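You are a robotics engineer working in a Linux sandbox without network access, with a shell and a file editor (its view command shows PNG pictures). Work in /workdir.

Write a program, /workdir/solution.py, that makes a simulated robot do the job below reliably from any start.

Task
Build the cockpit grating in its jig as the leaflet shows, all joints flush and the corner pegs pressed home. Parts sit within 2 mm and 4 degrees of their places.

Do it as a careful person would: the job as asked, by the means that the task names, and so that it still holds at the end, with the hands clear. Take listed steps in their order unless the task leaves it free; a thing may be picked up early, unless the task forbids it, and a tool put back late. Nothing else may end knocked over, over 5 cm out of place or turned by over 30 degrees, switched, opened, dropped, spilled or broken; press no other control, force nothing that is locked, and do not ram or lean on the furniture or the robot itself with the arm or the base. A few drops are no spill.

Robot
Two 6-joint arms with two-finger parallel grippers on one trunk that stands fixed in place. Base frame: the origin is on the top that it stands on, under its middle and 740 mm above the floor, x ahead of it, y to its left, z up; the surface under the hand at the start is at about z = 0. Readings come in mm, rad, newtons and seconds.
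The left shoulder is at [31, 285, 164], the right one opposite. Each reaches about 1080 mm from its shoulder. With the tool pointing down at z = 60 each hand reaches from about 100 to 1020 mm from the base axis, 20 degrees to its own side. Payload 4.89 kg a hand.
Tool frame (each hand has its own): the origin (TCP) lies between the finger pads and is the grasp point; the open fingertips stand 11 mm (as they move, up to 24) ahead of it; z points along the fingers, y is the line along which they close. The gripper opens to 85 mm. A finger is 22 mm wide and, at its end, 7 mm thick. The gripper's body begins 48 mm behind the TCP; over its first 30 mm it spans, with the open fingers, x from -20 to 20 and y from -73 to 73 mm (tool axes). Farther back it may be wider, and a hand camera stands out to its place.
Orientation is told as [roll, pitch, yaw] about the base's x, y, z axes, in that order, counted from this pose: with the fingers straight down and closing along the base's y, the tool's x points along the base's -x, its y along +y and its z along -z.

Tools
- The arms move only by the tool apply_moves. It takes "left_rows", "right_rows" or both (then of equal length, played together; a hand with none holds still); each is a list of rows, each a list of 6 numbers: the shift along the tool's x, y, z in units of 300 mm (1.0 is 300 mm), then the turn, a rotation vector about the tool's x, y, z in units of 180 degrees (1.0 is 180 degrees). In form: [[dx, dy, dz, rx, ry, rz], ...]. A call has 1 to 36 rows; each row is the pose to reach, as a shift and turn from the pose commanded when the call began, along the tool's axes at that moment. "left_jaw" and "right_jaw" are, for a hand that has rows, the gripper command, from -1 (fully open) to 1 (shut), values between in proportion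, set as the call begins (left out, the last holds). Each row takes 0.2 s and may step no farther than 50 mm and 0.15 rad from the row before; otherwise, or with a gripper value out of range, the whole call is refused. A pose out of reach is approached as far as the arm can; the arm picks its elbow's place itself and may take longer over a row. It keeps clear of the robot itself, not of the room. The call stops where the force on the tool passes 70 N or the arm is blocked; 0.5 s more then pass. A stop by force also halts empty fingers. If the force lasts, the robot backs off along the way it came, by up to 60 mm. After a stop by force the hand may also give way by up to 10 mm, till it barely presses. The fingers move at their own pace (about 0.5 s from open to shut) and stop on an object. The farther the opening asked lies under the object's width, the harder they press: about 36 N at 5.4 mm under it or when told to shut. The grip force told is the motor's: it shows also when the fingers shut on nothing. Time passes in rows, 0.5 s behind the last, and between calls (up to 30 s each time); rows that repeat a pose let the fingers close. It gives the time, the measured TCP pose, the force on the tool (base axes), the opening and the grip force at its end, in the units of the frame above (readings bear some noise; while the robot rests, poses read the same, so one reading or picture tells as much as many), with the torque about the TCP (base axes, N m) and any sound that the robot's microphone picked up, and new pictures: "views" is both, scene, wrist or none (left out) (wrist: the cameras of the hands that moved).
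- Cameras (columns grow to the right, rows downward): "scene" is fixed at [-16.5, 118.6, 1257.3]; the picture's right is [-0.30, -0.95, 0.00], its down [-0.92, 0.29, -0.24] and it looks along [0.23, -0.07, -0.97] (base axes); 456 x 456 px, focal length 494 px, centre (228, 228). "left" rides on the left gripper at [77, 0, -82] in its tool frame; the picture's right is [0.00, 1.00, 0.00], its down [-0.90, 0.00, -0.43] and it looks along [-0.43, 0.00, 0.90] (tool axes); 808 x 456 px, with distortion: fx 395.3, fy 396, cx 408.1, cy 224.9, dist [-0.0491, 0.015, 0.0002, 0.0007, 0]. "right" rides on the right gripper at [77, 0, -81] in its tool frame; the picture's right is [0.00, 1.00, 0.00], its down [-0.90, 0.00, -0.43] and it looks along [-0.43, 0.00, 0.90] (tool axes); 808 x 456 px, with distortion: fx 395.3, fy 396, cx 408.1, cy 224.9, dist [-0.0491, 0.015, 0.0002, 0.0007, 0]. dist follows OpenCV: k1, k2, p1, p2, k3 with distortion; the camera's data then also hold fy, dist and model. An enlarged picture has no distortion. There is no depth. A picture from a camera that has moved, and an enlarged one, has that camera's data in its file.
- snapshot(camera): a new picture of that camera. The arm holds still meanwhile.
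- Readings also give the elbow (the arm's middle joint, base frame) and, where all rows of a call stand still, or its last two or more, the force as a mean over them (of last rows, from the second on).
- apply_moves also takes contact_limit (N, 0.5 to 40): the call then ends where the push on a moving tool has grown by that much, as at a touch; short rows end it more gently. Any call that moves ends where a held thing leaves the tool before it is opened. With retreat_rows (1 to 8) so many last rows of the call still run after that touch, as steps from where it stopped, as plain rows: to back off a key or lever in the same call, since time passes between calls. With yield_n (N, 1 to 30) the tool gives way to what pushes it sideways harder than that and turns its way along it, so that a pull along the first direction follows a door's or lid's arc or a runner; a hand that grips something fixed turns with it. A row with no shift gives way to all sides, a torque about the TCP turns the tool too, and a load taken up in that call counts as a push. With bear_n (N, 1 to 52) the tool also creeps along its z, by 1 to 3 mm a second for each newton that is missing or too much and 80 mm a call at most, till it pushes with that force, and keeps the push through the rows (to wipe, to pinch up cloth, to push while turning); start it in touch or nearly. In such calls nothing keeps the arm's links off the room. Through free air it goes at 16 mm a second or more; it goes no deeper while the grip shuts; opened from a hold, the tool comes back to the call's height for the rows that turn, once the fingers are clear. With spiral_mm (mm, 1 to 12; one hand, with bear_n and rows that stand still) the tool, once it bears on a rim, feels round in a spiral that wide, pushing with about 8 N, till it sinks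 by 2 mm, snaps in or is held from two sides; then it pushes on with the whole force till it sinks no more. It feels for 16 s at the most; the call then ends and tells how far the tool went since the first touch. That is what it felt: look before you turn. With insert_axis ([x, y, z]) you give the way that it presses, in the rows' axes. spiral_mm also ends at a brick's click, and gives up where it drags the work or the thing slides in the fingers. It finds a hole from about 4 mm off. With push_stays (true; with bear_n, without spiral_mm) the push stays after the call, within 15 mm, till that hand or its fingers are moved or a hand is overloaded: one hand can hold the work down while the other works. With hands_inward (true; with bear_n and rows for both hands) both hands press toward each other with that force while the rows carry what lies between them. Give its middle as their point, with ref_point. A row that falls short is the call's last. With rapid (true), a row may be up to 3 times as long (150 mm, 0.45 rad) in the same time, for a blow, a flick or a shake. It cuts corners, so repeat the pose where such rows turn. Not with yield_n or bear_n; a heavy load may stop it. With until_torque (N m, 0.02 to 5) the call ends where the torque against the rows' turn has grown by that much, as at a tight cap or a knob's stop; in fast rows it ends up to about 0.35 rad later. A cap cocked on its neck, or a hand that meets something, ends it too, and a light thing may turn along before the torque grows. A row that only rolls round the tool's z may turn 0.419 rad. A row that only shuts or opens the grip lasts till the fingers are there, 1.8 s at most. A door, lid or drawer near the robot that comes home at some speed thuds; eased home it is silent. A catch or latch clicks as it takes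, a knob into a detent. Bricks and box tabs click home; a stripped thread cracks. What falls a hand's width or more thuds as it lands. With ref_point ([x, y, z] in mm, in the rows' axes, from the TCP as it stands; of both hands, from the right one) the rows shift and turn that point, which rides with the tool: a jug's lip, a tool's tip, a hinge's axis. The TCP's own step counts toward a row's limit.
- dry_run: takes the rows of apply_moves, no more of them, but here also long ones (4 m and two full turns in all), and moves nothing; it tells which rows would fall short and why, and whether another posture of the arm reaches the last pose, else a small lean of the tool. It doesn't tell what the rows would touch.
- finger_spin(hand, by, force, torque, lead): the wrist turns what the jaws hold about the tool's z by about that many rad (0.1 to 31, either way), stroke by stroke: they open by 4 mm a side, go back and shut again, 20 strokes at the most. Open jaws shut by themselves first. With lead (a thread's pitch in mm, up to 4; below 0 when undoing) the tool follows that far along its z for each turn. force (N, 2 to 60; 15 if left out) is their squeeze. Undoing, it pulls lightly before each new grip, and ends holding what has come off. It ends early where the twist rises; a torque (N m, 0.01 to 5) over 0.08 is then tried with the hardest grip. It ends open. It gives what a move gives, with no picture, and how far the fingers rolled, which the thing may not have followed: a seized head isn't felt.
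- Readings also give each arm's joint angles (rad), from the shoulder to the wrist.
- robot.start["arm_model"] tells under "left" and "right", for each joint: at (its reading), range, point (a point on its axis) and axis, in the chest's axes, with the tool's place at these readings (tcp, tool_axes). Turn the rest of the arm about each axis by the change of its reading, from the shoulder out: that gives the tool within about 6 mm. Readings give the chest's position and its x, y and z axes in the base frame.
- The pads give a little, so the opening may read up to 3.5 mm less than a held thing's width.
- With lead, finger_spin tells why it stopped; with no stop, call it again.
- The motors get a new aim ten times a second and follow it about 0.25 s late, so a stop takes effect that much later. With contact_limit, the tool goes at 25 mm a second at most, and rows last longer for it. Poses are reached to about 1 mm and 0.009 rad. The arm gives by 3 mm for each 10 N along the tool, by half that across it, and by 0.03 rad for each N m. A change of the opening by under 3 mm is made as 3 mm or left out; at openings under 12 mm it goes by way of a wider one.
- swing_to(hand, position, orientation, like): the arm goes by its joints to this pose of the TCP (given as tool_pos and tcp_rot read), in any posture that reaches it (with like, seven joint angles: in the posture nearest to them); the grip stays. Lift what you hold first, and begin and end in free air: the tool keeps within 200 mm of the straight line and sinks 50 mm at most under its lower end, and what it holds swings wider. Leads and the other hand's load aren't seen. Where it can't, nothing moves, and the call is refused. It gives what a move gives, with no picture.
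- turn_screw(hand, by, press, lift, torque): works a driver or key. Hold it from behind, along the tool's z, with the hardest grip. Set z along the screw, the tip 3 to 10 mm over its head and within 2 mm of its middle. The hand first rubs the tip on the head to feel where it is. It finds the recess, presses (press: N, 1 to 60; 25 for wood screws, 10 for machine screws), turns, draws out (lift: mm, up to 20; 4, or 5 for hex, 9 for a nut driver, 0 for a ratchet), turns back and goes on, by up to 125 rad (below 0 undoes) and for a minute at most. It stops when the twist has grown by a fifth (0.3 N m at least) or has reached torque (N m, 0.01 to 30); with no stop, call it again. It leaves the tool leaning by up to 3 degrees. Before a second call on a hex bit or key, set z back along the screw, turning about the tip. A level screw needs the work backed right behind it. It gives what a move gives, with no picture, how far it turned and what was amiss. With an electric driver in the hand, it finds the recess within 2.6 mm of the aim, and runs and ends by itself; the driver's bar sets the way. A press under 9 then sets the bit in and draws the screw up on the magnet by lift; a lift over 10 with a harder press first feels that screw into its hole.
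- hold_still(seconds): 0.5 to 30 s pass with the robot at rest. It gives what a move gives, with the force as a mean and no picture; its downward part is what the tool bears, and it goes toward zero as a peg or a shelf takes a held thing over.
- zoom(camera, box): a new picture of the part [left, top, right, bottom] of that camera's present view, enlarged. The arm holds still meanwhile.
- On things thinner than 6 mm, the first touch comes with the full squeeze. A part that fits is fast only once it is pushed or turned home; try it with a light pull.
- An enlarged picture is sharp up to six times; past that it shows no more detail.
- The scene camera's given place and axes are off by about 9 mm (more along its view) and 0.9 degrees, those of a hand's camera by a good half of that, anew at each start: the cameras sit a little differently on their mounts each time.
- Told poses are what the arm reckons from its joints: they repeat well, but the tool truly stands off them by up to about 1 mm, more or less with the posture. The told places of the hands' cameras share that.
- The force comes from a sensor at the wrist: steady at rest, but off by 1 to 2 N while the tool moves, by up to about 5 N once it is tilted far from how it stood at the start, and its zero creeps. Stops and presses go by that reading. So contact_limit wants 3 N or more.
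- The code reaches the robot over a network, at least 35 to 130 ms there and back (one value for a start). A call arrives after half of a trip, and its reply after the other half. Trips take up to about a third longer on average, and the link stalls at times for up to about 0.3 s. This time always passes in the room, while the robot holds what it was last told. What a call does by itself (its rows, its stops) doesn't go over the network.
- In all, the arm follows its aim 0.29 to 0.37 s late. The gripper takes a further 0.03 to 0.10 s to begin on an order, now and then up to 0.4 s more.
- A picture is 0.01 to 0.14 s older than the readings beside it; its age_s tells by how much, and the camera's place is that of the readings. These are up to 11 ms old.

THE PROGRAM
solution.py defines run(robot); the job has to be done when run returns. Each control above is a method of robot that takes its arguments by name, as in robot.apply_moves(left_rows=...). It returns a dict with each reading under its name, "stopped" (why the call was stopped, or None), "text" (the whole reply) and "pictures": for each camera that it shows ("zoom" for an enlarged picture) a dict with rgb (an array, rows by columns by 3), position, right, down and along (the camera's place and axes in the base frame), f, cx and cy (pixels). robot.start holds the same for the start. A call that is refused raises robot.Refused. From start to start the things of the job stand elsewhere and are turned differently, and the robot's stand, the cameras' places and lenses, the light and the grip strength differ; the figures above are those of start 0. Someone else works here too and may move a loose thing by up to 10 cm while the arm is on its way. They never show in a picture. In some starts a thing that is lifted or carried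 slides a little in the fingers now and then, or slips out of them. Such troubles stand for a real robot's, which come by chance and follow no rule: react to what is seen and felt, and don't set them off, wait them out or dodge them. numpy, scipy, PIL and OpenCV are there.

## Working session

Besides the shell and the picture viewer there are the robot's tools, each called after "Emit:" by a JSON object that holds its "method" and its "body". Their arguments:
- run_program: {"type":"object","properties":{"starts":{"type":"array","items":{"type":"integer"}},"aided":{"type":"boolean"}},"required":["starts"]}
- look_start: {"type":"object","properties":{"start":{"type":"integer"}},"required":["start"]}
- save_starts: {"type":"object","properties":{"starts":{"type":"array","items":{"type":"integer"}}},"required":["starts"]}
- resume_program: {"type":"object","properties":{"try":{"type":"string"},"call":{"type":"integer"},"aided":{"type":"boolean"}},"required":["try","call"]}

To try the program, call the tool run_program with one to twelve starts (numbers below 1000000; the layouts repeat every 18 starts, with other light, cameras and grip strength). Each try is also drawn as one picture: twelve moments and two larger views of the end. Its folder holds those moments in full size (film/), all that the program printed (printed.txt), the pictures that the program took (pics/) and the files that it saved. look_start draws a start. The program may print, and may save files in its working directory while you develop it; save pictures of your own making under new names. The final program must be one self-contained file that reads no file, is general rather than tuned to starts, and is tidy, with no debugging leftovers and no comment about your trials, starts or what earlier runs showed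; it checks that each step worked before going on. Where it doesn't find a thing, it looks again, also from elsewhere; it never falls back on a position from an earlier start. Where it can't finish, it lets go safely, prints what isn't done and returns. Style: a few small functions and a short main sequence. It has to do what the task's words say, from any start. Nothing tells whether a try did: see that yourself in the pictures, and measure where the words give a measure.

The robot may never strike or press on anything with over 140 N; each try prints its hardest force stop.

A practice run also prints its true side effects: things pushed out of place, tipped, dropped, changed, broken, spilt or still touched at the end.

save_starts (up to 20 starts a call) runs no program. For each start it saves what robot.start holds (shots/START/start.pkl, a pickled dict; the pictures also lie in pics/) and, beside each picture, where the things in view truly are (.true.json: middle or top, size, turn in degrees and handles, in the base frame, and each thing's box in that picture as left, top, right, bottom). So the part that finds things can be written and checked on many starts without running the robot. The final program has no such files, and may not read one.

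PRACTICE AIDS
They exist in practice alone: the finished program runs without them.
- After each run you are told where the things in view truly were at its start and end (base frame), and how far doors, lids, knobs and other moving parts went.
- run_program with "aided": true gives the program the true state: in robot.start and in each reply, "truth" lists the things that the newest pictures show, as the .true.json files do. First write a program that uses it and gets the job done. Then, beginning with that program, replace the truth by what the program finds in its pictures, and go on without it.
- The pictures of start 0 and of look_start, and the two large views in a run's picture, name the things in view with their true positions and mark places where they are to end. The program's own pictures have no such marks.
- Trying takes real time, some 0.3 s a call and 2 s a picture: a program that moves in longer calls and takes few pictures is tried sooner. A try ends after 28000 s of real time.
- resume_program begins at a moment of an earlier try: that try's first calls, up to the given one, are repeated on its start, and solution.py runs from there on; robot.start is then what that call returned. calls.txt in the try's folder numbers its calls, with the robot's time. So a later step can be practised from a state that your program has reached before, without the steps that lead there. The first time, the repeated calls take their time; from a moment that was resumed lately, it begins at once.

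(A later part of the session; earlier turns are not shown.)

Emit:
{"method": "run_program", "body": {"starts": [13,14,15,16,17,8]}}

```text
start 13: the program ran to its end; ended at 1126 s after 647 calls; force stops 0; side effects: none; picture: runs/045_start13/film.png
truly, at the start (base frame, mm): long frame rail middle [381.0, 257.0, 10.0], turned 6.0 degrees; long frame rail middle [370.0, 318.0, 10.0], turned 0.0 degrees; long batten middle [385.0, 376.0, 10.0], turned 0.0 degrees; long batten middle [394.0, 419.0, 10.0], turned 2.0 degrees; long batten middle [260.0, 486.0, 10.0], turned 178.0 degrees; short frame rail middle [227.0, 10.0, 10.0], turned -80.0 degrees; short frame rail middle [212.0, -130.0, 10.0], turned -178.0 degrees; short batten middle [587.0, -79.0, 10.0], turned -88.0 degrees; ash batten middle [330.0, -253.0, 10.0], turned 0.0 degrees; short batten middle [348.0, -299.0, 10.0], turned 4.0 degrees; ash batten middle [330.0, -347.0, 10.0], turned 0.0 degrees; corner peg middle [241.0, -179.0, 5.0], turned -79.0 degrees; corner peg middle [411.0, -170.0, 5.0], turned -99.0 degrees; corner peg middle [544.0, -244.0, 5.0], turned 168.0 degrees; corner peg middle [546.0, -405.0, 5.0], turned -82.0 degrees; leaflet middle [720.0, 63.0, 133.0], turned -90.0 degrees
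truly, at the end (base frame, mm): long frame rail middle [480.0, 50.0, 25.0], turned 90.0 degrees; long frame rail middle [310.0, 50.0, 25.0], turned -90.0 degrees; long batten middle [355.0, 50.0, 25.0], turned -90.0 degrees; long batten middle [395.0, 50.0, 25.0], turned 90.0 degrees; long batten middle [435.0, 50.0, 25.0], turned 90.0 degrees; short frame rail middle [395.0, 175.0, 25.0], turned 0.0 degrees; short frame rail middle [396.0, -75.0, 25.0], turned -180.0 degrees; short batten middle [395.0, 50.0, 25.0], turned 0.0 degrees; ash batten middle [395.0, 90.0, 25.0], turned 0.0 degrees; short batten middle [395.0, -30.0, 25.0], turned 0.0 degrees; ash batten middle [395.0, 10.0, 25.0], turned 0.0 degrees; short batten middle [395.0, 130.0, 25.0], turned 0.0 degrees; corner peg middle [310.0, -75.0, 33.0], turned -90.0 degrees
long frame rail: it is no longer where it was seen
The grating is built.
real 509 pics 90

start 14: the program ran to its end; ended at 1170 s after 651 calls; force stops 0; side effects: none; picture: runs/045_start14/film.png
truly, at the start (base frame, mm): long frame rail middle [319.0, 267.0, 10.0], turned -3.0 degrees; long frame rail middle [343.0, 330.0, 10.0], turned 0.0 degrees; long batten middle [412.0, 370.0, 10.0], turned 0.0 degrees; long batten middle [480.0, 409.0, 10.0], turned 179.0 degrees; long batten middle [419.0, 562.0, 10.0], turned 0.0 degrees; short frame rail middle [530.0, 186.0, 10.0], turned 95.0 degrees; short frame rail middle [177.0, 50.0, 10.0], turned -160.0 degrees; short batten middle [331.0, -129.0, 10.0], turned 9.0 degrees; ash batten middle [271.0, -265.0, 10.0], turned 28.0 degrees; short batten middle [459.0, -234.0, 10.0], turned -89.0 degrees; ash batten middle [309.0, -356.0, 10.0],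 turned 1.0 degrees; short batten middle [366.0, -409.0, 10.0], turned 1.0 degrees; corner peg middle [404.0, -236.0, 5.0], turned 67.0 degrees; corner peg middle [537.0, -7.0, 5.0], turned 111.0 degrees; corner peg middle [467.0, -474.0, 5.0], turned -159.0 degrees; corner peg middle [312.0, -459.0, 5.0], turned 33.0 degrees
truly, at the end (base frame, mm): long frame rail middle [310.0, 50.0, 25.0], turned -90.0 degrees; long frame rail middle [480.0, 50.0, 25.0], turned -90.0 degrees; long batten middle [355.0, 50.0, 25.0], turned 90.0 degrees; long batten middle [435.0, 50.0, 25.0], turned 90.0 degrees; long batten middle [395.0, 50.0, 25.0], turned 90.0 degrees; short frame rail middle [395.0, 175.0, 25.0], turned -180.0 degrees; short frame rail middle [396.0, -75.0, 25.0], turned -180.0 degrees; short batten middle [395.0, -30.0, 25.0], turned 0.0 degrees; ash batten middle [395.0, 90.0, 25.0], turned 180.0 degrees; short batten middle [395.0, 130.0, 25.0], turned 0.0 degrees; ash batten middle [395.0, 10.0, 25.0], turned 0.0 degrees; short batten middle [395.0, 50.0, 25.0], turned 0.0 degrees; corner peg middle [311.0, -75.0, 33.0], turned -83.0 degrees
The grating is built.
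real 535 pics 87

start 15: the program ran to its end; ended at 1255 s after 665 calls; force stops 0; side effects: none; picture: runs/045_start15/film.png
truly, at the start (base frame, mm): long frame rail middle [376.0, 203.0, 10.0], turned -4.0 degrees; long frame rail middle [325.0, 272.0, 10.0], turned -4.0 degrees; long batten middle [333.0, 334.0, 10.0], turned -180.0 degrees; long batten middle [370.0, 371.0, 10.0], turned 0.0 degrees; long batten middle [355.0, 512.0, 10.0], turned 132.0 degrees; short frame rail middle [192.0, 18.0, 10.0], turned -69.0 degrees; short frame rail middle [255.0, -178.0, 10.0], turned 0.0 degrees; short batten middle [264.0, -225.0, 10.0], turned 4.0 degrees; ash batten middle [336.0, -294.0, 10.0], turned 11.0 degrees; short batten middle [330.0, -350.0, 10.0], turned 0.0 degrees; ash batten middle [293.0, -415.0, 10.0], turned 2.0 degrees; short batten middle [384.0, -554.0, 10.0], turned -10.0 degrees; corner peg middle [555.0, -13.0, 5.0], turned 45.0 degrees; corner peg middle [557.0, -223.0, 5.0], turned -39.0 degrees; corner peg middle [528.0, -137.0, 5.0], turned -61.0 degrees; leaflet middle [704.0, -15.0, 133.0], turned -91.0 degrees
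truly, at the end (base frame, mm): long frame rail middle [480.0, 0.0, 25.0], turned -90.0 degrees; long frame rail middle [310.0, 0.0, 25.0], turned -90.0 degrees; long batten middle [395.0, 0.0, 25.0], turned 90.0 degrees; long batten middle [355.0, 0.0, 25.0], turned -90.0 degrees; long batten middle [435.0, 0.0, 25.0], turned 90.0 degrees; short frame rail middle [396.0, -125.0, 25.0], turned 0.0 degrees; short frame rail middle [395.0, 125.0, 25.0], turned 0.0 degrees; short batten middle [395.0, 0.0, 25.0], turned 0.0 degrees; ash batten middle [395.0, -40.0, 25.0], turned 0.0 degrees; short batten middle [395.0, -80.0, 25.0], turned 0.0 degrees; ash batten middle [395.0, 40.0, 25.0], turned 0.0 degrees; short batten middle [395.0, 80.0, 25.0], turned 180.0 degrees; corner peg middle [311.0, -125.0, 33.0], turned -99.0 degrees
short batten: the right arm was held up: stopped in row 8 (right hand): the held thing left the tool; the commanded pose is now the measured one
The grating is built.
real 579 pics 89

start 16: the program ran to its end; ended at 1197 s after 661 calls; force stops 0; side effects: none; picture: runs/045_start16/film.png
truly, at the start (base frame, mm): long frame rail middle [340.0, 192.0, 10.0], turned 7.0 degrees; long frame rail middle [297.0, 272.0, 10.0], turned -3.0 degrees; long batten middle [445.0, 357.0, 10.0], turned 9.0 degrees; long batten middle [387.0, 467.0, 10.0], turned 4.0 degrees; long batten middle [387.0, 419.0, 10.0], turned 0.0 degrees; short frame rail middle [224.0, 44.0, 10.0], turned -78.0 degrees; short frame rail middle [331.0, -192.0, 10.0], turned -10.0 degrees; short batten middle [352.0, -283.0, 10.0], turned 5.0 degrees; ash batten middle [133.0, -191.0, 10.0], turned -74.0 degrees; short batten middle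 [474.0, -502.0, 10.0], turned 46.0 degrees; ash batten middle [425.0, -391.0, 10.0], turned 178.0 degrees; short batten middle [272.0, -463.0, 10.0], turned 79.0 degrees; corner peg middle [425.0, -344.0, 5.0], turned -40.0 degrees; corner peg middle [314.0, -325.0, 5.0], turned -90.0 degrees; corner peg middle [556.0, -163.0, 5.0], turned 68.0 degrees; corner peg middle [537.0, -213.0, 5.0], turned -27.0 degrees
truly, at the end (base frame, mm): long frame rail middle [480.0, 0.0, 25.0], turned 90.0 degrees; long frame rail middle [310.0, 0.0, 25.0], turned -90.0 degrees; long batten middle [435.0, 0.0, 25.0], turned 90.0 degrees; long batten middle [395.0, 0.0, 25.0], turned 90.0 degrees; long batten middle [355.0, 0.0, 25.0], turned 90.0 degrees; short frame rail middle [396.0, -125.0, 25.0], turned 0.0 degrees; short frame rail middle [396.0, 125.0, 25.0], turned 0.0 degrees; short batten middle [395.0, 80.0, 25.0], turned 0.0 degrees; ash batten middle [395.0, 40.0, 25.0], turned 0.0 degrees; short batten middle [395.0, 0.0, 25.0], turned 0.0 degrees; ash batten middle [395.0, -40.0, 25.0], turned -180.0 degrees; short batten middle [395.0, -80.0, 25.0], turned 0.0 degrees; corner peg middle [310.0, -125.0, 33.0], turned -85.0 degrees
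long frame rail: it is no longer where it was seen
The grating is built.
real 551 pics 90

start 17: the program ran to its end; ended at 1431 s after 812 calls; force stops 2, the hardest at 70 N; side effects: pressed on tent walls with the arm or base; picture: runs/045_start17/film.png
truly, at the start (base frame, mm): long frame rail middle [228.0, 39.0, 10.0], turned 3.0 degrees; long frame rail middle [375.0, 111.0, 10.0], turned 1.0 degrees; long batten middle [320.0, 184.0, 10.0], turned -5.0 degrees; long batten middle [391.0, 346.0, 10.0], turned 20.0 degrees; long batten middle [290.0, 251.0, 10.0], turned -1.0 degrees; short frame rail middle [161.0, -215.0, 10.0], turned -62.0 degrees; short frame rail middle [336.0, -339.0, 10.0], turned 8.0 degrees; short batten middle [343.0, -401.0, 10.0], turned -6.0 degrees; ash batten middle [309.0, -453.0, 10.0], turned 3.0 degrees; short batten middle [318.0, -504.0, 10.0], turned 3.0 degrees; ash batten middle [231.0, -569.0, 10.0], turned -13.0 degrees; short batten middle [307.0, -691.0, 10.0], turned -136.0 degrees; corner peg middle [262.0, -208.0, 5.0], turned 154.0 degrees; corner peg middle [542.0, -365.0, 5.0], turned 99.0 degrees; corner peg middle [557.0, -510.0, 5.0], turned -123.0 degrees; corner peg middle [659.0, -376.0, 5.0], turned 154.0 degrees
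truly, at the end (base frame, mm): long frame rail middle [480.0, -150.0, 25.0], turned 90.0 degrees; long frame rail middle [310.0, -150.0, 25.0], turned 90.0 degrees; long batten middle [395.0, -150.0, 25.0], turned -90.0 degrees; long batten middle [435.0, -150.0, 25.0], turned 90.0 degrees; long batten middle [355.0, -150.0, 25.0], turned 90.0 degrees; short frame rail middle [396.0, -275.0, 25.0], turned 0.0 degrees; short frame rail middle [396.0, -25.0, 25.0], turned 0.0 degrees; short batten middle [395.0, -150.0, 25.0], turned 0.0 degrees; ash batten middle [395.0, -190.0, 25.0], turned -180.0 degrees; short batten middle [395.0, -70.0, 25.0], turned 0.0 degrees; ash batten middle [395.0, -110.0, 25.0], turned -180.0 degrees; short batten middle [395.0, -230.0, 25.0], turned -180.0 degrees; corner peg middle [311.0, -275.0, 33.0], turned -98.0 degrees
long batten: the fingers did not close on it
corner peg: the fingers find no room beside it
corner peg: the fingers find no room beside it
The grating is built.
real 638 pics 121

start 8: the program ran to its end; ended at 1687 s after 990 calls; force stops 6, the hardest at 70 N; side effects: pressed on tent walls with the arm or base; picture: runs/045_start8/film.png
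truly, at the start (base frame, mm): long frame rail middle [309.0, 339.0, 10.0], turned -4.0 degrees; long frame rail middle [313.0, 430.0, 10.0], turned 1.0 degrees; long batten middle [103.0, 139.0, 10.0], turned 86.0 degrees; long batten middle [320.0, 471.0, 10.0], turned 0.0 degrees; long batten middle [394.0, 539.0, 10.0], turned -14.0 degrees; short frame rail middle [195.0, 55.0, 10.0], turned -84.0 degrees; short frame rail middle [235.0, -86.0, 10.0], turned -1.0 degrees; short batten middle [295.0, -150.0, 10.0], turned -2.0 degrees; ash batten middle [295.0, -193.0, 10.0], turned 1.0 degrees; short batten middle [285.0, -240.0, 10.0], turned 1.0 degrees; ash batten middle [58.0, -198.0, 10.0], turned 81.0 degrees; short batten middle [279.0, -366.0, 10.0], turned 6.0 degrees; corner peg middle [621.0, -134.0, 5.0], turned -13.0 degrees; corner peg middle [237.0, -282.0, 5.0], turned 121.0 degrees; corner peg middle [291.0, -451.0, 5.0], turned -178.0 degrees; corner peg middle [523.0, -103.0, 5.0], turned 101.0 degrees
truly, at the end (base frame, mm): long frame rail middle [430.0, 100.0, 25.0], turned -90.0 degrees; long frame rail middle [260.0, 100.0, 25.0], turned -90.0 degrees; long batten middle [385.0, 100.0, 25.0], turned 90.0 degrees; long batten middle [345.0, 100.0, 25.0], turned -90.0 degrees; long batten middle [305.0, 100.0, 25.0], turned -90.0 degrees; short frame rail middle [346.0, -25.0, 25.0], turned 0.0 degrees; short frame rail middle [345.0, 225.0, 25.0], turned 0.0 degrees; short batten middle [345.0, 100.0, 25.0], turned 0.0 degrees; ash batten middle [345.0, 140.0, 25.0], turned 0.0 degrees; short batten middle [345.0, 20.0, 25.0], turned 0.0 degrees; ash batten middle [345.0, 60.0, 25.0], turned -180.0 degrees; short batten middle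 [345.0, 180.0, 25.0], turned 0.0 degrees; corner peg middle [621.0, -134.0, 5.0], turned -13.0 degrees
Stopped, as no further corner peg is to be seen. Not built in: corner peg.
real 700 pics 127
```

```bash
cd /workdir && for s in 13 14 15 16; do echo == $s; grep "inhand\|stuck\|home\|press\|bear\|held" <(awk '/^corner/{p=1} p' runs/045_start$s/dbg.txt) | tr '\n' ' ' | sed 's/ inhand/\ninhand/g' | sed 's/  */ /g' | cut -c1-230 | awk 'NR%2==1 && NR>1'; done; grep -h held runs/045_start*/dbg.txt | cut -c1-260
```

```text
== 13
inhand [-1.6 1. -0.7 -0.1 0. 0. ] 0.74 True 16 74 stuck [0.059 0.078 6.475] [-1.7 0.9 8.4] home [ 1.159 -0.122 0.175] [-3.3 0.3 25.5] True held [481.3 174.8 100.2 0.1 0.2 -0.1] [482.2 174.9 110. -0.2 -0.4 -0.1] ["left joints allow
inhand [-0.9 0.5 -0.3 -0. 0.1 -0. ] 0.68 True 15 79 stuck [ 0.031 -0.395 6.761] [-1.6 0.9 7.8] home [ 0.931 -0.495 0.061] [-2.3 0.5 24.1] True held [310.8 175.7 101.5 0.1 0.1 0.2] [311.6 174.8 109.5 0. 0. 0.2] ["left joints allow 
inhand [-1.5 0.7 -0.9 -0. -0.3 0. ] 0.7 True 16 84 stuck [-0.007 -0.137 10.512] [-0.5 0.2 1.1] home [ 0.793 -0.737 0.212] [-3.5 1.2 23.6] True held [481.9 -74.8 100.3 0.3 0.1 0.2] [482.6 -75.7 110.2 0.2 0.1 0.1] ["left joints allo
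inhand [-1.7 0.7 -0.6 -0. 0.3 0. ] 0.65 True 15 89 stuck [ 0.403 -0.486 6.965] [-0.3 0.8 2.7] home [ 0.703 -0.686 -0.735] [-1.7 2.7 23.3] True held [310.9 -75.1 100.2 0. -0.2 0. ] [312.1 -75.6 109. 0. -0.2 0. ] ["left joints allow
== 14
inhand [-0.9 0.8 -0.7 -0. -0.3 -0. ] 0.79 True 20 71 stuck [0.357 0.127 5.281] [-3.2 1.1 8.8] home [ 1.357 -0.173 -1.819] [-0.7 1.1 21. ] True held [481.7 175. 100. 0.2 0.4 -0.2] [482.7 174.4 108.1 0.2 0.1 -0.2] ["left joints allo
inhand [-0.9 0.9 -0.5 0. 0.1 -0. ] 0.76 True 17 76 stuck [-0.089 -0.037 6.495] [-1.5 0.2 6.8] home [ 1.511 -0.637 -1.605] [-1.1 1.6 20.5] True held [310.5 174.7 101.2 -0.1 0. -0.2] [312.2 174.2 108.1 0.3 -0.5 -0.2] ["left joints a
inhand [-0.9 0.7 -0.7 0. -0.3 0. ] 0.77 True 18 81 stuck [ 0.383 -0.809 5.729] [-2.5 1.9 9.1] home [ 1.483 -1.009 -2.171] [-2.7 3.8 21.2] True held [481.2 -75.5 98.9 0. 0.4 -0.3] [482.4 -76. 107.8 -0.1 -0. -0.3] ["left joints allo
inhand [-1.2 0.7 -0.8 -0. -0.1 0. ] 0.7 True 18 86 stuck [-0.284 -0.079 7.585] [-1.5 0.9 6.9] home [ 1.016 -0.979 0.685] [-2.1 1.5 23. ] True held [310.9 -74.9 101.5 0.1 0.1 -0.1] [311.9 -75.6 110.6 -0.2 -0.1 -0.1] ["left joints a
== 15
inhand [-0.8 0.8 -0.6 0. -0.3 -0. ] 0.74 True 15 73 stuck [0.391 0.199 8.528] [-0.9 -0.4 0.6] home [ 1.191 -0.001 -0.172] [-2.2 0.4 25.1] True held [480.6 126.1 100.3 -0.1 0.5 -0.1] [481.6 125.7 109.6 -0.3 0.1 -0.1] ["left joints 
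inhand [-2. 0.5 -1.5 0. -0.7 -0. ] 0.66 True 19 78 stuck [-0.144 0.277 15.051] [-1.7 -0.5 0.6] stuck [-0.144 -0.023 6.651] [-1.6 0. 8.1] home [ 0.656 -0.223 1.451] [-1.8 0.4 22.6] True held [312.4 125.2 104.1 0.2 0.7 0.1] [312.8 1
inhand [-1. 0.6 -0.6 -0. -0.2 0. ] 0.77 True 18 83 stuck [ 0.383 -0.447 5.813] [-1.3 0.6 6.3] home [ 0.983 -0.447 -0.987] [-2. 2.7 24. ] True held [ 481.5 -124. 97.1 -0. 0.4 0.2] [ 481.9 -124.5 108.7 -0.2 -0.1 0.2] ["left joints a
inhand [-1. 0.4 -0.7 -0. -0.2 -0. ] 0.68 True 17 88 stuck [ 0.333 -0.279 6.268] [-2. 1.2 8.2] home [ 1.033 -0.879 0.368] [-3.8 2.2 26. ] True held [ 311.5 -124.3 99.6 0.2 0.2 -0.1] [ 312. -125.1 110.2 -0.2 0. -0.1] ["left joints a
== 16
inhand [ 0.4 -0.2 0.3 0. 0. -0. ] 0.73 True 14 74 stuck [-0.417 0.148 8.885] [0.6 0. 0. ] home [ 1.083 -0.352 -1.515] [-1.9 0.9 22.2] True held [479.1 125.1 99.1 0.3 -0.1 0.1] [480.3 124.2 107.3 0.2 -0.4 0.1] ["left joints allow a
inhand [ 0.2 -0.1 0.1 -0. 0.1 -0. ] 0.72 True 14 79 stuck [0.029 0.007 5.747] [-0.8 0.7 8.7] home [ 1.129 -0.793 -1.053] [-0.3 1.7 22.1] True held [309.6 125.3 99.7 0.1 -0.1 0. ] [310.3 124.2 108. 0. -0.6 0. ] ["left joints allow 
inhand [ 0. -0.1 -0.1 -0. -0.1 -0. ] 0.75 True 15 84 stuck [ 0.066 -0.302 4.723] [-1.4 1.6 10.4] home [ 1.266 -0.702 -1.677] [ 0.1 2.8 22.4] True held [ 479.7 -125.6 96.4 0.2 0.2 -0.1] [ 480.5 -126.1 107.5 0.1 -0.3 -0.1] ["left jo
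inhand [-0.3 -0.1 0.2 -0. 0.3 0. ] 0.73 True 14 89 stuck [ 0.481 -0.196 5.424] [-0.7 1.4 9.1] home [ 0.881 -0.696 -1.276] [-0.4 3.7 22.4] True held [ 309.5 -125.2 97.3 0. -0.2 0. ] [ 309.8 -125.6 107.6 -0.1 -0.6 -0. ] ["left joint
 held [481.3 174.8 100.2   0.1   0.2  -0.1] [482.2 174.9 110.   -0.2  -0.4  -0.1] ["left joints allow a turn about the tool's z of: [3.316, -2.793]"]
 held [479.6 176.2  82.4  -0.1  -0.1   0. ] [479.9 175.9  95.1   0.    0.   -0.1] ["left joints allow a turn about the tool's z of: [3.316, -2.793]"]
 held [310.8 175.7 101.5   0.1   0.1   0.2] [311.6 174.8 109.5   0.    0.    0.2] ["left joints allow a turn about the tool's z of: [3.316, -2.618]"]
 held [309.4 176.5  83.    0.1   0.1   0.2] [309.9 175.8  95.1   0.    0.    0.2] ["left joints allow a turn about the tool's z of: [3.316, -2.618]"]
 held [481.9 -74.8 100.3   0.3   0.1   0.2] [482.6 -75.7 110.2   0.2   0.1   0.1] ["left joints allow a turn about the tool's z of: [3.665, -2.269]"]
 held [479.6 -73.8  80.9   0.1  -0.1   0.2] [480.  -74.1  95.1   0.    0.   -0. ] ["left joints allow a turn about the tool's z of: [3.665, -2.269]"]
 held [310.9 -75.1 100.2   0.   -0.2   0. ] [312.1 -75.6 109.    0.   -0.2   0. ] ["left joints allow a turn about the tool's z of: [3.84, -2.094]"]
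 held [309.6 -73.6  81.3   0.   -0.2   0. ] [310.  -74.2  95.1   0.    0.    0. ] ["left joints allow a turn about the tool's z of: [3.84, -2.094]"]
 held [481.7 175.  100.    0.2   0.4  -0.2] [482.7 174.4 108.1   0.2   0.1  -0.2] ["left joints allow a turn about the tool's z of: [3.316, -2.793]"]
 held [479.3 175.6  82.3   0.2  -0.1  -0.2] [480.2 175.6  95.1   0.    0.   -0.2] ["left joints allow a turn about the tool's z of: [3.316, -2.793]"]
 held [310.5 174.7 101.2  -0.1   0.   -0.2] [312.2 174.2 108.1   0.3  -0.5  -0.2] ["left joints allow a turn about the tool's z of: [3.316, -2.618]"]
 held [310.1 176.2  83.1   0.4  -0.1  -0.2] [310.2 175.9  95.1   0.    0.   -0.2] ["left joints allow a turn about the tool's z of: [3.316, -2.618]"]
 held [481.2 -75.5  98.9   0.    0.4  -0.3] [482.4 -76.  107.8  -0.1  -0.   -0.3] ["left joints allow a turn about the tool's z of: [3.665, -2.269]"]
 held [479.5 -74.   80.4  -0.1  -0.1  -0.3] [479.7 -74.4  95.1   0.    0.   -0.3] ["left joints allow a turn about the tool's z of: [3.665, -2.269]"]
 held [310.9 -74.9 101.5   0.1   0.1  -0.1] [311.9 -75.6 110.6  -0.2  -0.1  -0.1] ["left joints allow a turn about the tool's z of: [3.84, -2.094]"]
 held [310.  -73.1  82.3  -0.   -0.2  -0.1] [309.7 -74.1  95.1   0.    0.   -0.1] ["left joints allow a turn about the tool's z of: [3.84, -2.094]"]
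 held [ 363.4 -402.4   93.6   -0.3    0.1   -7.6] [363.3  79.8  93.8   0.    0.    0. ] ["right joints allow a turn about the tool's z of: [3.316, -2.793]", 'stopped in row 8 (right hand): the held thing left the tool; the commanded pose is now the measured on
TROUBLE the right arm was held up: stopped in row 8 (right hand): the held thing left the tool; the commanded pose is now the measured one 47 ['time: 514.9\n', 'time: 538.5\n']
 held [ 261.1 -418.6  166.    -0.2    0.     2.2] [ 261.5 -418.1  161.     0.     0.     2.3] ["left joints allow a turn about the tool's z of: [4.189, -1.745]"]
 held [480.6 126.1 100.3  -0.1   0.5  -0.1] [481.6 125.7 109.6  -0.3   0.1  -0.1] ["left joints allow a turn about the tool's z of: [3.316, -2.618]"]
 held [479.3 126.9  81.4   0.2   0.   -0.1] [479.3 126.3  95.1   0.    0.   -0.1] ["left joints allow a turn about the tool's z of: [3.316, -2.618]"]
 held [312.4 125.2 104.1   0.2   0.7   0.1] [312.8 125.3 112.1   0.    0.3   0.1] ["left joints allow a turn about the tool's z of: [3.491, -2.443]"]
 held [309.2 126.1  82.1  -0.1   0.1   0.1] [309.3 126.   95.1   0.    0.    0.1] ["left joints allow a turn about the tool's z of: [3.491, -2.443]"]
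 held [ 481.5 -124.    97.1   -0.     0.4    0.2] [ 481.9 -124.5  108.7   -0.2   -0.1    0.2] ["left joints allow a turn about the tool's z of: [3.665, -2.269]"]
 held [ 311.5 -124.3   99.6    0.2    0.2   -0.1] [ 312.  -125.1  110.2   -0.2    0.    -0.1] ["left joints allow a turn about the tool's z of: [3.84, -2.094]"]
 held [ 309.7 -122.3   81.     0.8   -0.1   -0.1] [ 309.8 -124.    95.1    0.     0.    -0.1] ["left joints allow a turn about the tool's z of: [3.84, -2.094]"]
 held [479.1 125.1  99.1   0.3  -0.1   0.1] [480.3 124.2 107.3   0.2  -0.4   0.1] ["left joints allow a turn about the tool's z of: [3.316, -2.618]"]
 held [479.5 124.9  81.9  -0.1   0.1   0.1] [479.9 124.6  95.1   0.    0.    0.1] ["left joints allow a turn about the tool's z of: [3.316, -2.618]"]
 held [309.6 125.3  99.7   0.1  -0.1   0. ] [310.3 124.2 108.    0.   -0.6   0. ] ["left joints allow a turn about the tool's z of: [3.491, -2.443]"]
 held [309.7 125.1  82.5   0.1  -0.1   0. ] [309.9 124.9  95.1   0.    0.    0. ] ["left joints allow a turn about the tool's z of: [3.491, -2.443]"]
 held [ 479.7 -125.6   96.4    0.2    0.2   -0.1] [ 480.5 -126.1  107.5    0.1   -0.3   -0.1] ["left joints allow a turn about the tool's z of: [3.665, -2.269]"]
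 held [ 479.4 -125.1   78.5   -0.1   -0.1   -0.1] [ 479.4 -125.4   95.1    0.     0.    -0.1] ["left joints allow a turn about the tool's z of: [3.665, -2.269]"]
 held [ 309.5 -125.2   97.3    0.    -0.2    0. ] [ 309.8 -125.6  107.6   -0.1   -0.6   -0. ] ["left joints allow a turn about the tool's z of: [3.84, -2.094]"]
 held [ 309.  -124.7   79.3    0.1   -0.2    0. ] [ 309.4 -125.1   95.1    0.     0.    -0. ] ["left joints allow a turn about the tool's z of: [3.84, -2.094]"]
 held [480.5 -25.1  95.3  -0.3   0.2   0. ] [481.5 -25.9 104.8   0.2  -0.2   0. ] ["left joints allow a turn about the tool's z of: [3.491, -2.443]"]
 held [480.2 -25.2  80.4   0.    0.    0. ] [480.6 -25.4  95.2   0.    0.    0. ] ["left joints allow a turn about the tool's z of: [3.665, -2.443]"]
 held [309.9 -25.5  96.6   0.3  -0.2   0.1] [310.8 -25.9 104.2   0.3  -0.1   0.1] ["left joints allow a turn about the tool's z of: [3.84, -2.269]"]
 held [309.9 -24.6  82.1   0.1   0.2   0.1] [310.6 -25.3  95.2   0.    0.    0.1] ["left joints allow a turn about the tool's z of: [3.84, -2.269]"]
 held [ 481.1 -274.7   95.9   -0.4    0.2    0. ] [ 482.2 -275.   104.2    0.1   -0.2    0. ] ["right joints allow a turn about the tool's z of: [2.967, -2.967]"]
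 held [ 679.5 -499.4  211.7   34.5   22.3   14.1] [ 709.1 -501.7  207.2   34.1   21.3   13.8] ["right joints allow a turn about the tool's z of: [3.665, -2.269]", 'the right wrist leant on something, up to 95 N', 'hardest press of base, trunk or arm so far: 95
 held [696.  502.8 297.8  -0.1  25.3  -0.2] [737.9 503.9 293.    0.   25.2   0. ] ["left joints allow a turn about the tool's z of: [2.793, -3.316]", 'the left wrist leant on something, up to 189 N', 'hardest press of base, trunk or arm so far: 148 N', 'stops 
 held [-64.5 762.1 462.4  -0.2   1.1  53.6] [-66.  762.4 468.4  -0.    1.6  53.6] ["left joints allow a turn about the tool's z of: [1.571, -4.363]", 'the left wrist leant on something, up to 71 N', 'hardest press of base, trunk or arm so far: 148 N', 'stops s
 held [678.4 333.2 296.9   0.   26.3   0.1] [726.7 334.5 293.    0.   25.2   0. ] ["left joints allow a turn about the tool's z of: [2.967, -2.967]", 'the left wrist leant on something, up to 96 N', 'hardest press of base, trunk or arm so far: 148 N', 'stops s
 held [693.3 438.3 296.3  -0.1  25.7  -0.1] [735.6 440.  293.    0.   25.2   0. ] ["left joints allow a turn about the tool's z of: [2.793, -3.142]", 'the left wrist leant on something, up to 164 N', 'hardest press of base, trunk or arm so far: 148 N', 'stops 
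 held [ 679.8 -499.9  210.3   34.7   22.1   14.3] [ 709.2 -501.4  207.2   34.1   21.3   13.8] ["right joints allow a turn about the tool's z of: [3.665, -2.269]", 'the right wrist leant on something, up to 88 N', 'hardest press of base, trunk or arm so far: 14
 held [ 309.  -275.    93.9    0.1   -0.2   -0.2] [ 309.5 -275.7  104.6    0.    -0.7   -0.2] ["left joints allow a turn about the tool's z of: [4.014, -1.92]", 'hardest press of base, trunk or arm so far: 148 N', 'stops so far: 5, the hardest at 70 N']
 held [ 310.1 -275.    78.4    0.2    0.1   -0.2] [ 310.4 -275.3   95.2    0.     0.    -0.2] ["left joints allow a turn about the tool's z of: [4.014, -1.92]", 'hardest press of base, trunk or arm so far: 148 N', 'stops so far: 5, the hardest at 70 N']
 held [343.2 332.6 121.5  -0.1  22.6  90.2] [ 370.5 -325.7  365.9    0.     9.3    2.8] ['right hand out of reach, approached as far as the arm can: row 1 (row 1: joint 3 at its end (1 is at the shoulder); short by 12.0 mm and 0.0 rad)', "right joints allow a 
 held [342.8 331.5 132.8  -0.2  22.2  90.1] [ 370.5 -325.7  365.9    0.     9.3    2.8] ['right hand out of reach, approached as far as the arm can: row 1 (row 1: joint 3 at its end (1 is at the shoulder); short by 12.0 mm and 0.0 rad)', "right joints allow a 
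 held [342.4 330.7 136.3  -0.3  22.1  90.1] [ 380.2 -367.   376.3    0.     8.5   -2.7] ['right hand out of reach, approached as far as the arm can: row 1 (row 1: joint 3 at its end (1 is at the shoulder); short by 30.0 mm and 0.017 rad)', "right joints allow 
 held [342.6 329.8 141.2  -0.3  22.1  90.1] [ 380.2 -367.   376.3    0.     8.5   -2.7] ['right hand out of reach, approached as far as the arm can: row 1 (row 1: joint 3 at its end (1 is at the shoulder); short by 27.0 mm and 0.017 rad)', "right joints allow 
 held [342.4 329.4 145.2  -0.3  22.   90.1] [ 380.2 -367.   376.3    0.     8.5   -2.7] ['right hand out of reach, approached as far as the arm can: row 1 (row 1: joint 3 at its end (1 is at the shoulder); short by 25.0 mm and 0.017 rad)', "right joints allow 
 held [342.1 328.4 149.6  -0.4  21.9  90.1] [ 380.2 -367.   376.3    0.     8.5   -2.7] ['right hand out of reach, approached as far as the arm can: row 1 (row 1: joint 3 at its end (1 is at the shoulder); short by 24.0 mm and 0.017 rad)', "right joints allow 
 held [341.7 328.  153.1  -0.4  21.8  90.1] [ 380.2 -367.   376.3    0.     8.5   -2.7] ['right hand out of reach, approached as far as the arm can: row 1 (row 1: joint 3 at its end (1 is at the shoulder); short by 22.0 mm and 0.017 rad)', "right joints allow 
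 held [341.1 325.8 164.7  -0.6  21.4  90. ] [ 380.7 -369.6  376.3   -0.1    8.1   -2.7] ['right hand out of reach, approached as far as the arm can: row 1 (row 1: joint 3 at its end (1 is at the shoulder); short by 13.0 mm and 0.0 rad)', "right joints allow a 
 held [340.6 324.9 168.9  -0.6  21.3  90. ] [ 389.9 -410.7  386.7   -0.1    7.3   -8.2] ['right hand out of reach, approached as far as the arm can: row 1 (row 1: joint 3 at its end (1 is at the shoulder); short by 31.0 mm and 0.017 rad)', "right joints allow 
 held [ 642.1 -135.2  298.7    0.5   26.1    0. ] [ 670.7 -136.   293.     0.    25.2    0. ] ["right joints allow a turn about the tool's z of: [2.793, -3.142]", 'the right wrist leant on something, up to 210 N', 'hardest press of base, trunk or arm so far: 1
 held [430.1 225.7 100.6  -0.    0.2   0.2] [431.2 225.5 107.6  -0.2  -0.2   0.2] ["left joints allow a turn about the tool's z of: [3.142, -2.793]", 'hardest press of base, trunk or arm so far: 174 N', 'stops so far: 1, the hardest at 70 N']
 held [429.3 224.8  82.7  -0.    0.2   0.2] [430.1 224.1  95.2   0.    0.    0.2] ["left joints allow a turn about the tool's z of: [3.142, -2.793]", 'hardest press of base, trunk or arm so far: 174 N', 'stops so far: 1, the hardest at 70 N']
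 held [261.3 224.7  94.9  -0.   -0.4   0.2] [262.2 225.  104.7  -0.   -0.3   0.2] ["right joints allow a turn about the tool's z of: [1.92, -4.014]", 'hardest press of base, trunk or arm so far: 174 N', 'stops so far: 1, the hardest at 70 N']
 held [260.9 224.1  79.6   0.2   0.1   0.2] [261.1 224.6  95.1   0.    0.    0.2] ["right joints allow a turn about the tool's z of: [1.92, -4.014]", 'hardest press of base, trunk or arm so far: 174 N', 'stops so far: 1, the hardest at 70 N']
 held [ 631.3 -538.3  297.    -0.    25.7   -0.2] [ 707.7 -540.1  293.     0.    25.2    0. ] ["right joints allow a turn about the tool's z of: [3.316, -2.618]", 'the right wrist leant on something, up to 255 N', 'hardest press of base, trunk or arm so far: 1
 held [ 668.  -492.3  298.8    0.3   17.6   -0.1] [ 692.7 -493.8  297.2    0.    16.6    0. ] ["right joints allow a turn about the tool's z of: [3.316, -2.618]", 'the right wrist leant on something, up to 116 N', 'hardest press of base, trunk or arm so far: 1
 held [431.2 -25.5  95.7  -0.2  -0.2  -0.2] [432.5 -24.9 104.4  -0.2  -0.2  -0.2] ["right joints allow a turn about the tool's z of: [2.443, -3.491]", 'hardest press of base, trunk or arm so far: 174 N', 'stops so far: 3, the hardest at 70 N']
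 held [430.1 -26.2  81.   -0.1   0.2  -0.2] [430.9 -25.5  95.1   0.    0.   -0.2] ["right joints allow a turn about the tool's z of: [2.443, -3.491]", 'hardest press of base, trunk or arm so far: 174 N', 'stops so far: 3, the hardest at 70 N']
 held [ 644.  -135.4  297.    -0.1   25.6    0.1] [ 671.2 -135.   293.     0.    25.2    0. ] ["right joints allow a turn about the tool's z of: [2.793, -3.142]", 'the right wrist leant on something, up to 119 N', 'hardest press of base, trunk or arm so far: 1
 held [ 669.7 -487.8  298.    -0.    17.1   -0.1] [ 691.6 -487.9  297.2    0.    16.6    0. ] ["right joints allow a turn about the tool's z of: [3.316, -2.793]", 'the right wrist leant on something, up to 148 N', 'hardest press of base, trunk or arm so far: 1
 held [639.2 851.  310.1  -0.6  26.5   0.4] [666.3 848.7 293.    0.   25.2   0. ] ["left joints allow a turn about the tool's z of: [2.269, -3.665]", 'the left wrist leant on something, up to 394 N', 'hardest press of base, trunk or arm so far: 245 N', 'stops 
 held [ 642.9 -132.5  297.     0.1   25.9    0.3] [ 670.7 -135.   293.     0.    25.2    0. ] ["right joints allow a turn about the tool's z of: [2.793, -3.142]", 'the right wrist leant on something, up to 137 N', 'hardest press of base, trunk or arm so far: 2
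 held [ 110.3 -721.2  451.6    0.9    1.6  -51.8] [ 109.  -721.1  463.4    0.     2.4  -52.1] ["right joints allow a turn about the tool's z of: [3.84, -2.094]", 'the right wrist leant on something, up to 64 N', 'hardest press of base, trunk or arm so far: 245
 held [630.4 753.1 297.   -0.2  25.8  -0.1] [687.7 754.  293.    0.   25.2   0. ] ["left joints allow a turn about the tool's z of: [2.443, -3.491]", 'the left wrist leant on something, up to 154 N', 'hardest press of base, trunk or arm so far: 245 N', 'stops 
 held [ 609.4 -520.2  320.7    2.8   34.     0.8] [ 711.4 -532.4  293.     0.    25.2    0. ] ["right joints allow a turn about the tool's z of: [3.316, -2.618]", 'the right wrist leant on something, up to 642 N', 'hardest press of base, trunk or arm so far: 6
 held [-226.  -783.9  446.4    1.4   -1.8  -57.1] [-230.  -780.   480.     0.     0.   -57.3] ["right joints allow a turn about the tool's z of: [4.538, -1.396]", 'the right wrist leant on something, up to 29 N', 'hardest press of base, trunk or arm so far: 62
 held [ 629.8 -305.2  297.1    0.1   25.9    0.1] [ 708.6 -306.9  293.     0.    25.2    0. ] ["right joints allow a turn about the tool's z of: [2.967, -2.967]", 'the right wrist leant on something, up to 255 N', 'hardest press of base, trunk or arm so far: 6
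 held [645.  850.7 297.3   0.1  25.2  -0. ] [667.2 849.5 293.    0.   25.2   0. ] ["left joints allow a turn about the tool's z of: [2.269, -3.665]", 'the left wrist leant on something, up to 135 N', 'hardest press of base, trunk or arm so far: 620 N', 'stops 
 held [ 645.1 -134.   294.7   -0.1   25.4    0.2] [ 670.7 -136.   293.     0.    25.2    0. ] ["right joints allow a turn about the tool's z of: [2.793, -3.142]", 'the right wrist leant on something, up to 133 N', 'hardest press of base, trunk or arm so far: 6
 held [ 108.9 -720.6  458.1    0.6    1.7  -51.9] [ 108.8 -721.3  463.2   -0.     2.3  -52.1] ["right joints allow a turn about the tool's z of: [3.84, -2.094]", 'the right wrist leant on something, up to 62 N', 'hardest press of base, trunk or arm so far: 620
 held [ 666.5 -494.7  298.     0.4   17.9   -0.1] [ 692.2 -495.2  297.2    0.    16.6    0. ] ["right joints allow a turn about the tool's z of: [3.316, -2.618]", 'the right wrist leant on something, up to 98 N', 'hardest press of base, trunk or arm so far: 62
 held [ 632.6 -540.   295.5   -0.1   25.6   -0.1] [ 707.7 -540.1  293.     0.    25.2    0. ] ["right joints allow a turn about the tool's z of: [3.316, -2.618]", 'the right wrist leant on something, up to 267 N', 'hardest press of base, trunk or arm so far: 6
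```

```bash
cd /workdir && awk '/^corner/{n++} n>=4' runs/045_start8/dbg.txt | cut -c1-200 | head -60; grep backdrop runs/045_start8/dbg.txt runs/045_start17/dbg.txt -A1 | cut -c1-220
```

```text
corner peg [-125.   85.]
 hints corner peg [ 622. -135.] [639. 850.] [ 686. -488.] [627. 589.] [617. 849.]
 held [ 644.  -135.4  297.    -0.1   25.6    0.1] [ 671.2 -135.   293.     0.    25.2    0. ] ["right joints allow a turn about the tool's z of: [2.793, -3.142]", 'the right wrist leant on something, 
  dry left  row 12 (row 12: joint 3 at its end (1 is at the shoulder); short by 102.0 mm and 0.0 rad; no clear posture reaches the las
  dry left  row 12 (row 12: joint 3 at its end (1 is at the shoulder); short by 174.0 mm and 0.0 rad; no clear posture reaches the las
  dry left  row 12 (row 12: joint 3 at its end (1 is at the shoulder); short by 21.0 mm and 0.0 rad; no clear posture reaches the last
  dry left  row 12 (row 12: joint 3 at its end (1 is at the shoulder); short by 236.0 mm and 0.0 rad; no clear posture reaches the las
  dry left  row 3, 4 (row 3: joint 3 at its end (1 is at the shoulder); short by 73.0 mm and 0.297 rad; no clear posture reaches the l
  dry left  row 2, 3, 4 (row 2: joint 3 at its end (1 is at the shoulder); short by 7.0 mm and 0.035 rad; no clear posture reaches the
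  dry left  row 2, 3 (row 2: joint 3 at its end (1 is at the shoulder); short by 59.0 mm and 0.227 rad; no clear posture reaches the l
  dry left  row 9 (row 9: joint 3 at its end (1 is at the shoulder); short by 22.0 mm and 0.0 rad; no clear posture reaches the last p
  dry left  row 9 (row 9: joint 3 at its end (1 is at the shoulder); short by 94.0 mm and 0.0 rad; no clear posture reaches the last p
 nothing at [639.4 849.5   0.    0.    0.  -10. ] 101
refused 5.51089557085817 is not a number from -5 to 5
refused 5.632187102245999 is not a number from -5 to 5
refused 5.386469880829015 is not a number from -5 to 5
refused 5.747620528686555 is not a number from -5 to 5
refused 5.261704364910716 is not a number from -5 to 5
 held [ 669.7 -487.8  298.    -0.    17.1   -0.1] [ 691.6 -487.9  297.2    0.    16.6    0. ] ["right joints allow a turn about the tool's z of: [3.316, -2.793]", 'the right wrist leant on something, 
  dry left  row 12, 13, 14 (row 12: joint 3 at its end (1 is at the shoulder); short by 67.0 mm and 0.052 rad; no clear posture reache
  dry left  row 12, 13, 14 (row 12: joint 3 at its end (1 is at the shoulder); short by 54.0 mm and 0.035 rad; no clear posture reache
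  dry left  row 5 (row 5: joint 3 at its end (1 is at the shoulder); short by 157.0 mm and 0.0 rad; no clear posture reaches the last 
  dry left  row 5 (row 5: joint 3 at its end (1 is at the shoulder); short by 233.0 mm and 0.0 rad; no clear posture reaches the last 
  dry left  row 5 (row 5: joint 3 at its end (1 is at the shoulder); short by 72.0 mm and 0.0 rad; no clear posture reaches the last p
  dry left  row 5 (row 5: joint 3 at its end (1 is at the shoulder); short by 306.0 mm and 0.0 rad; no clear posture reaches the last 
  dry right : row 11, 12, 13, 14 (row 11: joint 3 at its end (1 is at the shoulder); short by 8.0 mm and 0.0 rad; no clear posture reac
  dry right : row 12, 13, 14 (row 12: joint 3 at its end (1 is at the shoulder); short by 141.0 mm and 0.105 rad; no clear posture reac
 held [639.2 851.  310.1  -0.6  26.5   0.4] [666.3 848.7 293.    0.   25.2   0. ] ["left joints allow a turn about the tool's z of: [2.269, -3.665]", 'the left wrist leant on something, up to 394 N', 
refused 5.44924337575034 is not a number from -5 to 5
refused 5.570437568935518 is not a number from -5 to 5
refused 5.324917539131329 is not a number from -5 to 5
refused 5.685778358387104 is not a number from -5 to 5
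refused 5.200252149338351 is not a number from -5 to 5
 hints corner peg [ 621. -135.] [638. 754.] [ 662. -532.] [ 659. -307.] [43. -7.] [617. 850.]
 held [ 642.9 -132.5  297.     0.1   25.9    0.3] [ 670.7 -135.   293.     0.    25.2    0. ] ["right joints allow a turn about the tool's z of: [2.793, -3.142]", 'the right wrist leant on something, 
 held [ 110.3 -721.2  451.6    0.9    1.6  -51.8] [ 109.  -721.1  463.4    0.     2.4  -52.1] ["right joints allow a turn about the tool's z of: [3.84, -2.094]", 'the right wrist leant on something, u
  dry left  row 12 (row 12: joint 3 at its end (1 is at the shoulder); short by 102.0 mm and 0.0 rad; no clear posture reaches the las
  dry left  row 12 (row 12: joint 3 at its end (1 is at the shoulder); short by 173.0 mm and 0.0 rad; no clear posture reaches the las
  dry left  row 12 (row 12: joint 3 at its end (1 is at the shoulder); short by 22.0 mm and 0.0 rad; no clear posture reaches the last
  dry left  row 12 (row 12: joint 3 at its end (1 is at the shoulder); short by 236.0 mm and 0.0 rad; no clear posture reaches the las
  dry left  row 3, 4 (row 3: joint 3 at its end (1 is at the shoulder); short by 73.0 mm and 0.297 rad; no clear posture reaches the l
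  dry left  row 2, 3, 4 (row 2: joint 3 at its end (1 is at the shoulder); short by 7.0 mm and 0.035 rad; no clear posture reaches the
  dry left  row 2, 3 (row 2: joint 3 at its end (1 is at the shoulder); short by 60.0 mm and 0.227 rad; no clear posture reaches the l
 held [630.4 753.1 297.   -0.2  25.8  -0.1] [687.7 754.  293.    0.   25.2   0. ] ["left joints allow a turn about the tool's z of: [2.443, -3.491]", 'the left wrist leant on something, up to 154 N', 
refused 5.336534697336216 is not a number from -5 to 5
refused 5.457805172852759 is not a number from -5 to 5
refused 5.212142036466492 is not a number from -5 to 5
refused 5.573229989579654 is not a number from -5 to 5
refused 5.08742078123206 is not a number from -5 to 5
 held [ 609.4 -520.2  320.7    2.8   34.     0.8] [ 711.4 -532.4  293.     0.    25.2    0. ] ["right joints allow a turn about the tool's z of: [3.316, -2.618]", 'the right wrist leant on something, 
 held [-226.  -783.9  446.4    1.4   -1.8  -57.1] [-230.  -780.   480.     0.     0.   -57.3] ["right joints allow a turn about the tool's z of: [4.538, -1.396]", 'the right wrist leant on something, 
refused -5.006848527411277 is not a number from -5 to 5
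  dry left  row 12, 13, 14 (row 12: joint 3 at its end (1 is at the shoulder); short by 102.0 mm and 0.087 rad; no clear posture reach
  dry left  row 12, 13, 14 (row 12: joint 3 at its end (1 is at the shoulder); short by 92.0 mm and 0.07 rad; no clear posture reaches
 held [ 629.8 -305.2  297.1    0.1   25.9    0.1] [ 708.6 -306.9  293.     0.    25.2    0. ] ["right joints allow a turn about the tool's z of: [2.967, -2.967]", 'the right wrist leant on something, 
  dry left  row 12, 13 (row 12: joint 3 at its end (1 is at the shoulder); short by 62.0 mm and 0.052 rad; no clear posture reaches th
  dry left  row 12, 13 (row 12: joint 3 at its end (1 is at the shoulder); short by 75.0 mm and 0.07 rad; no clear posture reaches the
  dry left  row 12, 13 (row 12: joint 3 at its end (1 is at the shoulder); short by 45.0 mm and 0.035 rad; no clear posture reaches th
  dry left  row 12, 13 (row 12: joint 3 at its end (1 is at the shoulder); short by 84.0 mm and 0.07 rad; no clear posture reaches the
  dry left  row 12, 13 (row 12: joint 3 at its end (1 is at the shoulder); short by 22.0 mm and 0.017 rad; no clear posture reaches th
runs/045_start8/dbg.txt:backdrop [485. 485. 485. 655. 655. 650. 790. 790. 800. 790. 790. 790. 790. 790. 790. 790. 535. 530. 525. 520. 515. 510. 500. 500. 810. 790. 790. 790. 790. 605. 790. 790.]
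runs/045_start8/dbg.txt-long frame rail [  0. -85.]
--
runs/045_start17/dbg.txt:backdrop [840. 840. 840. 840. 840. 840. 840. 840. 840. 720. 635. 565. 570. 575. 580. 585. 590. 595. 600. 840. 840. 840. 840. 840. 840. 840. 840. 840. 595. 535. 535. 840.]
runs/045_start17/dbg.txt-long frame rail [  0. -85.]
```

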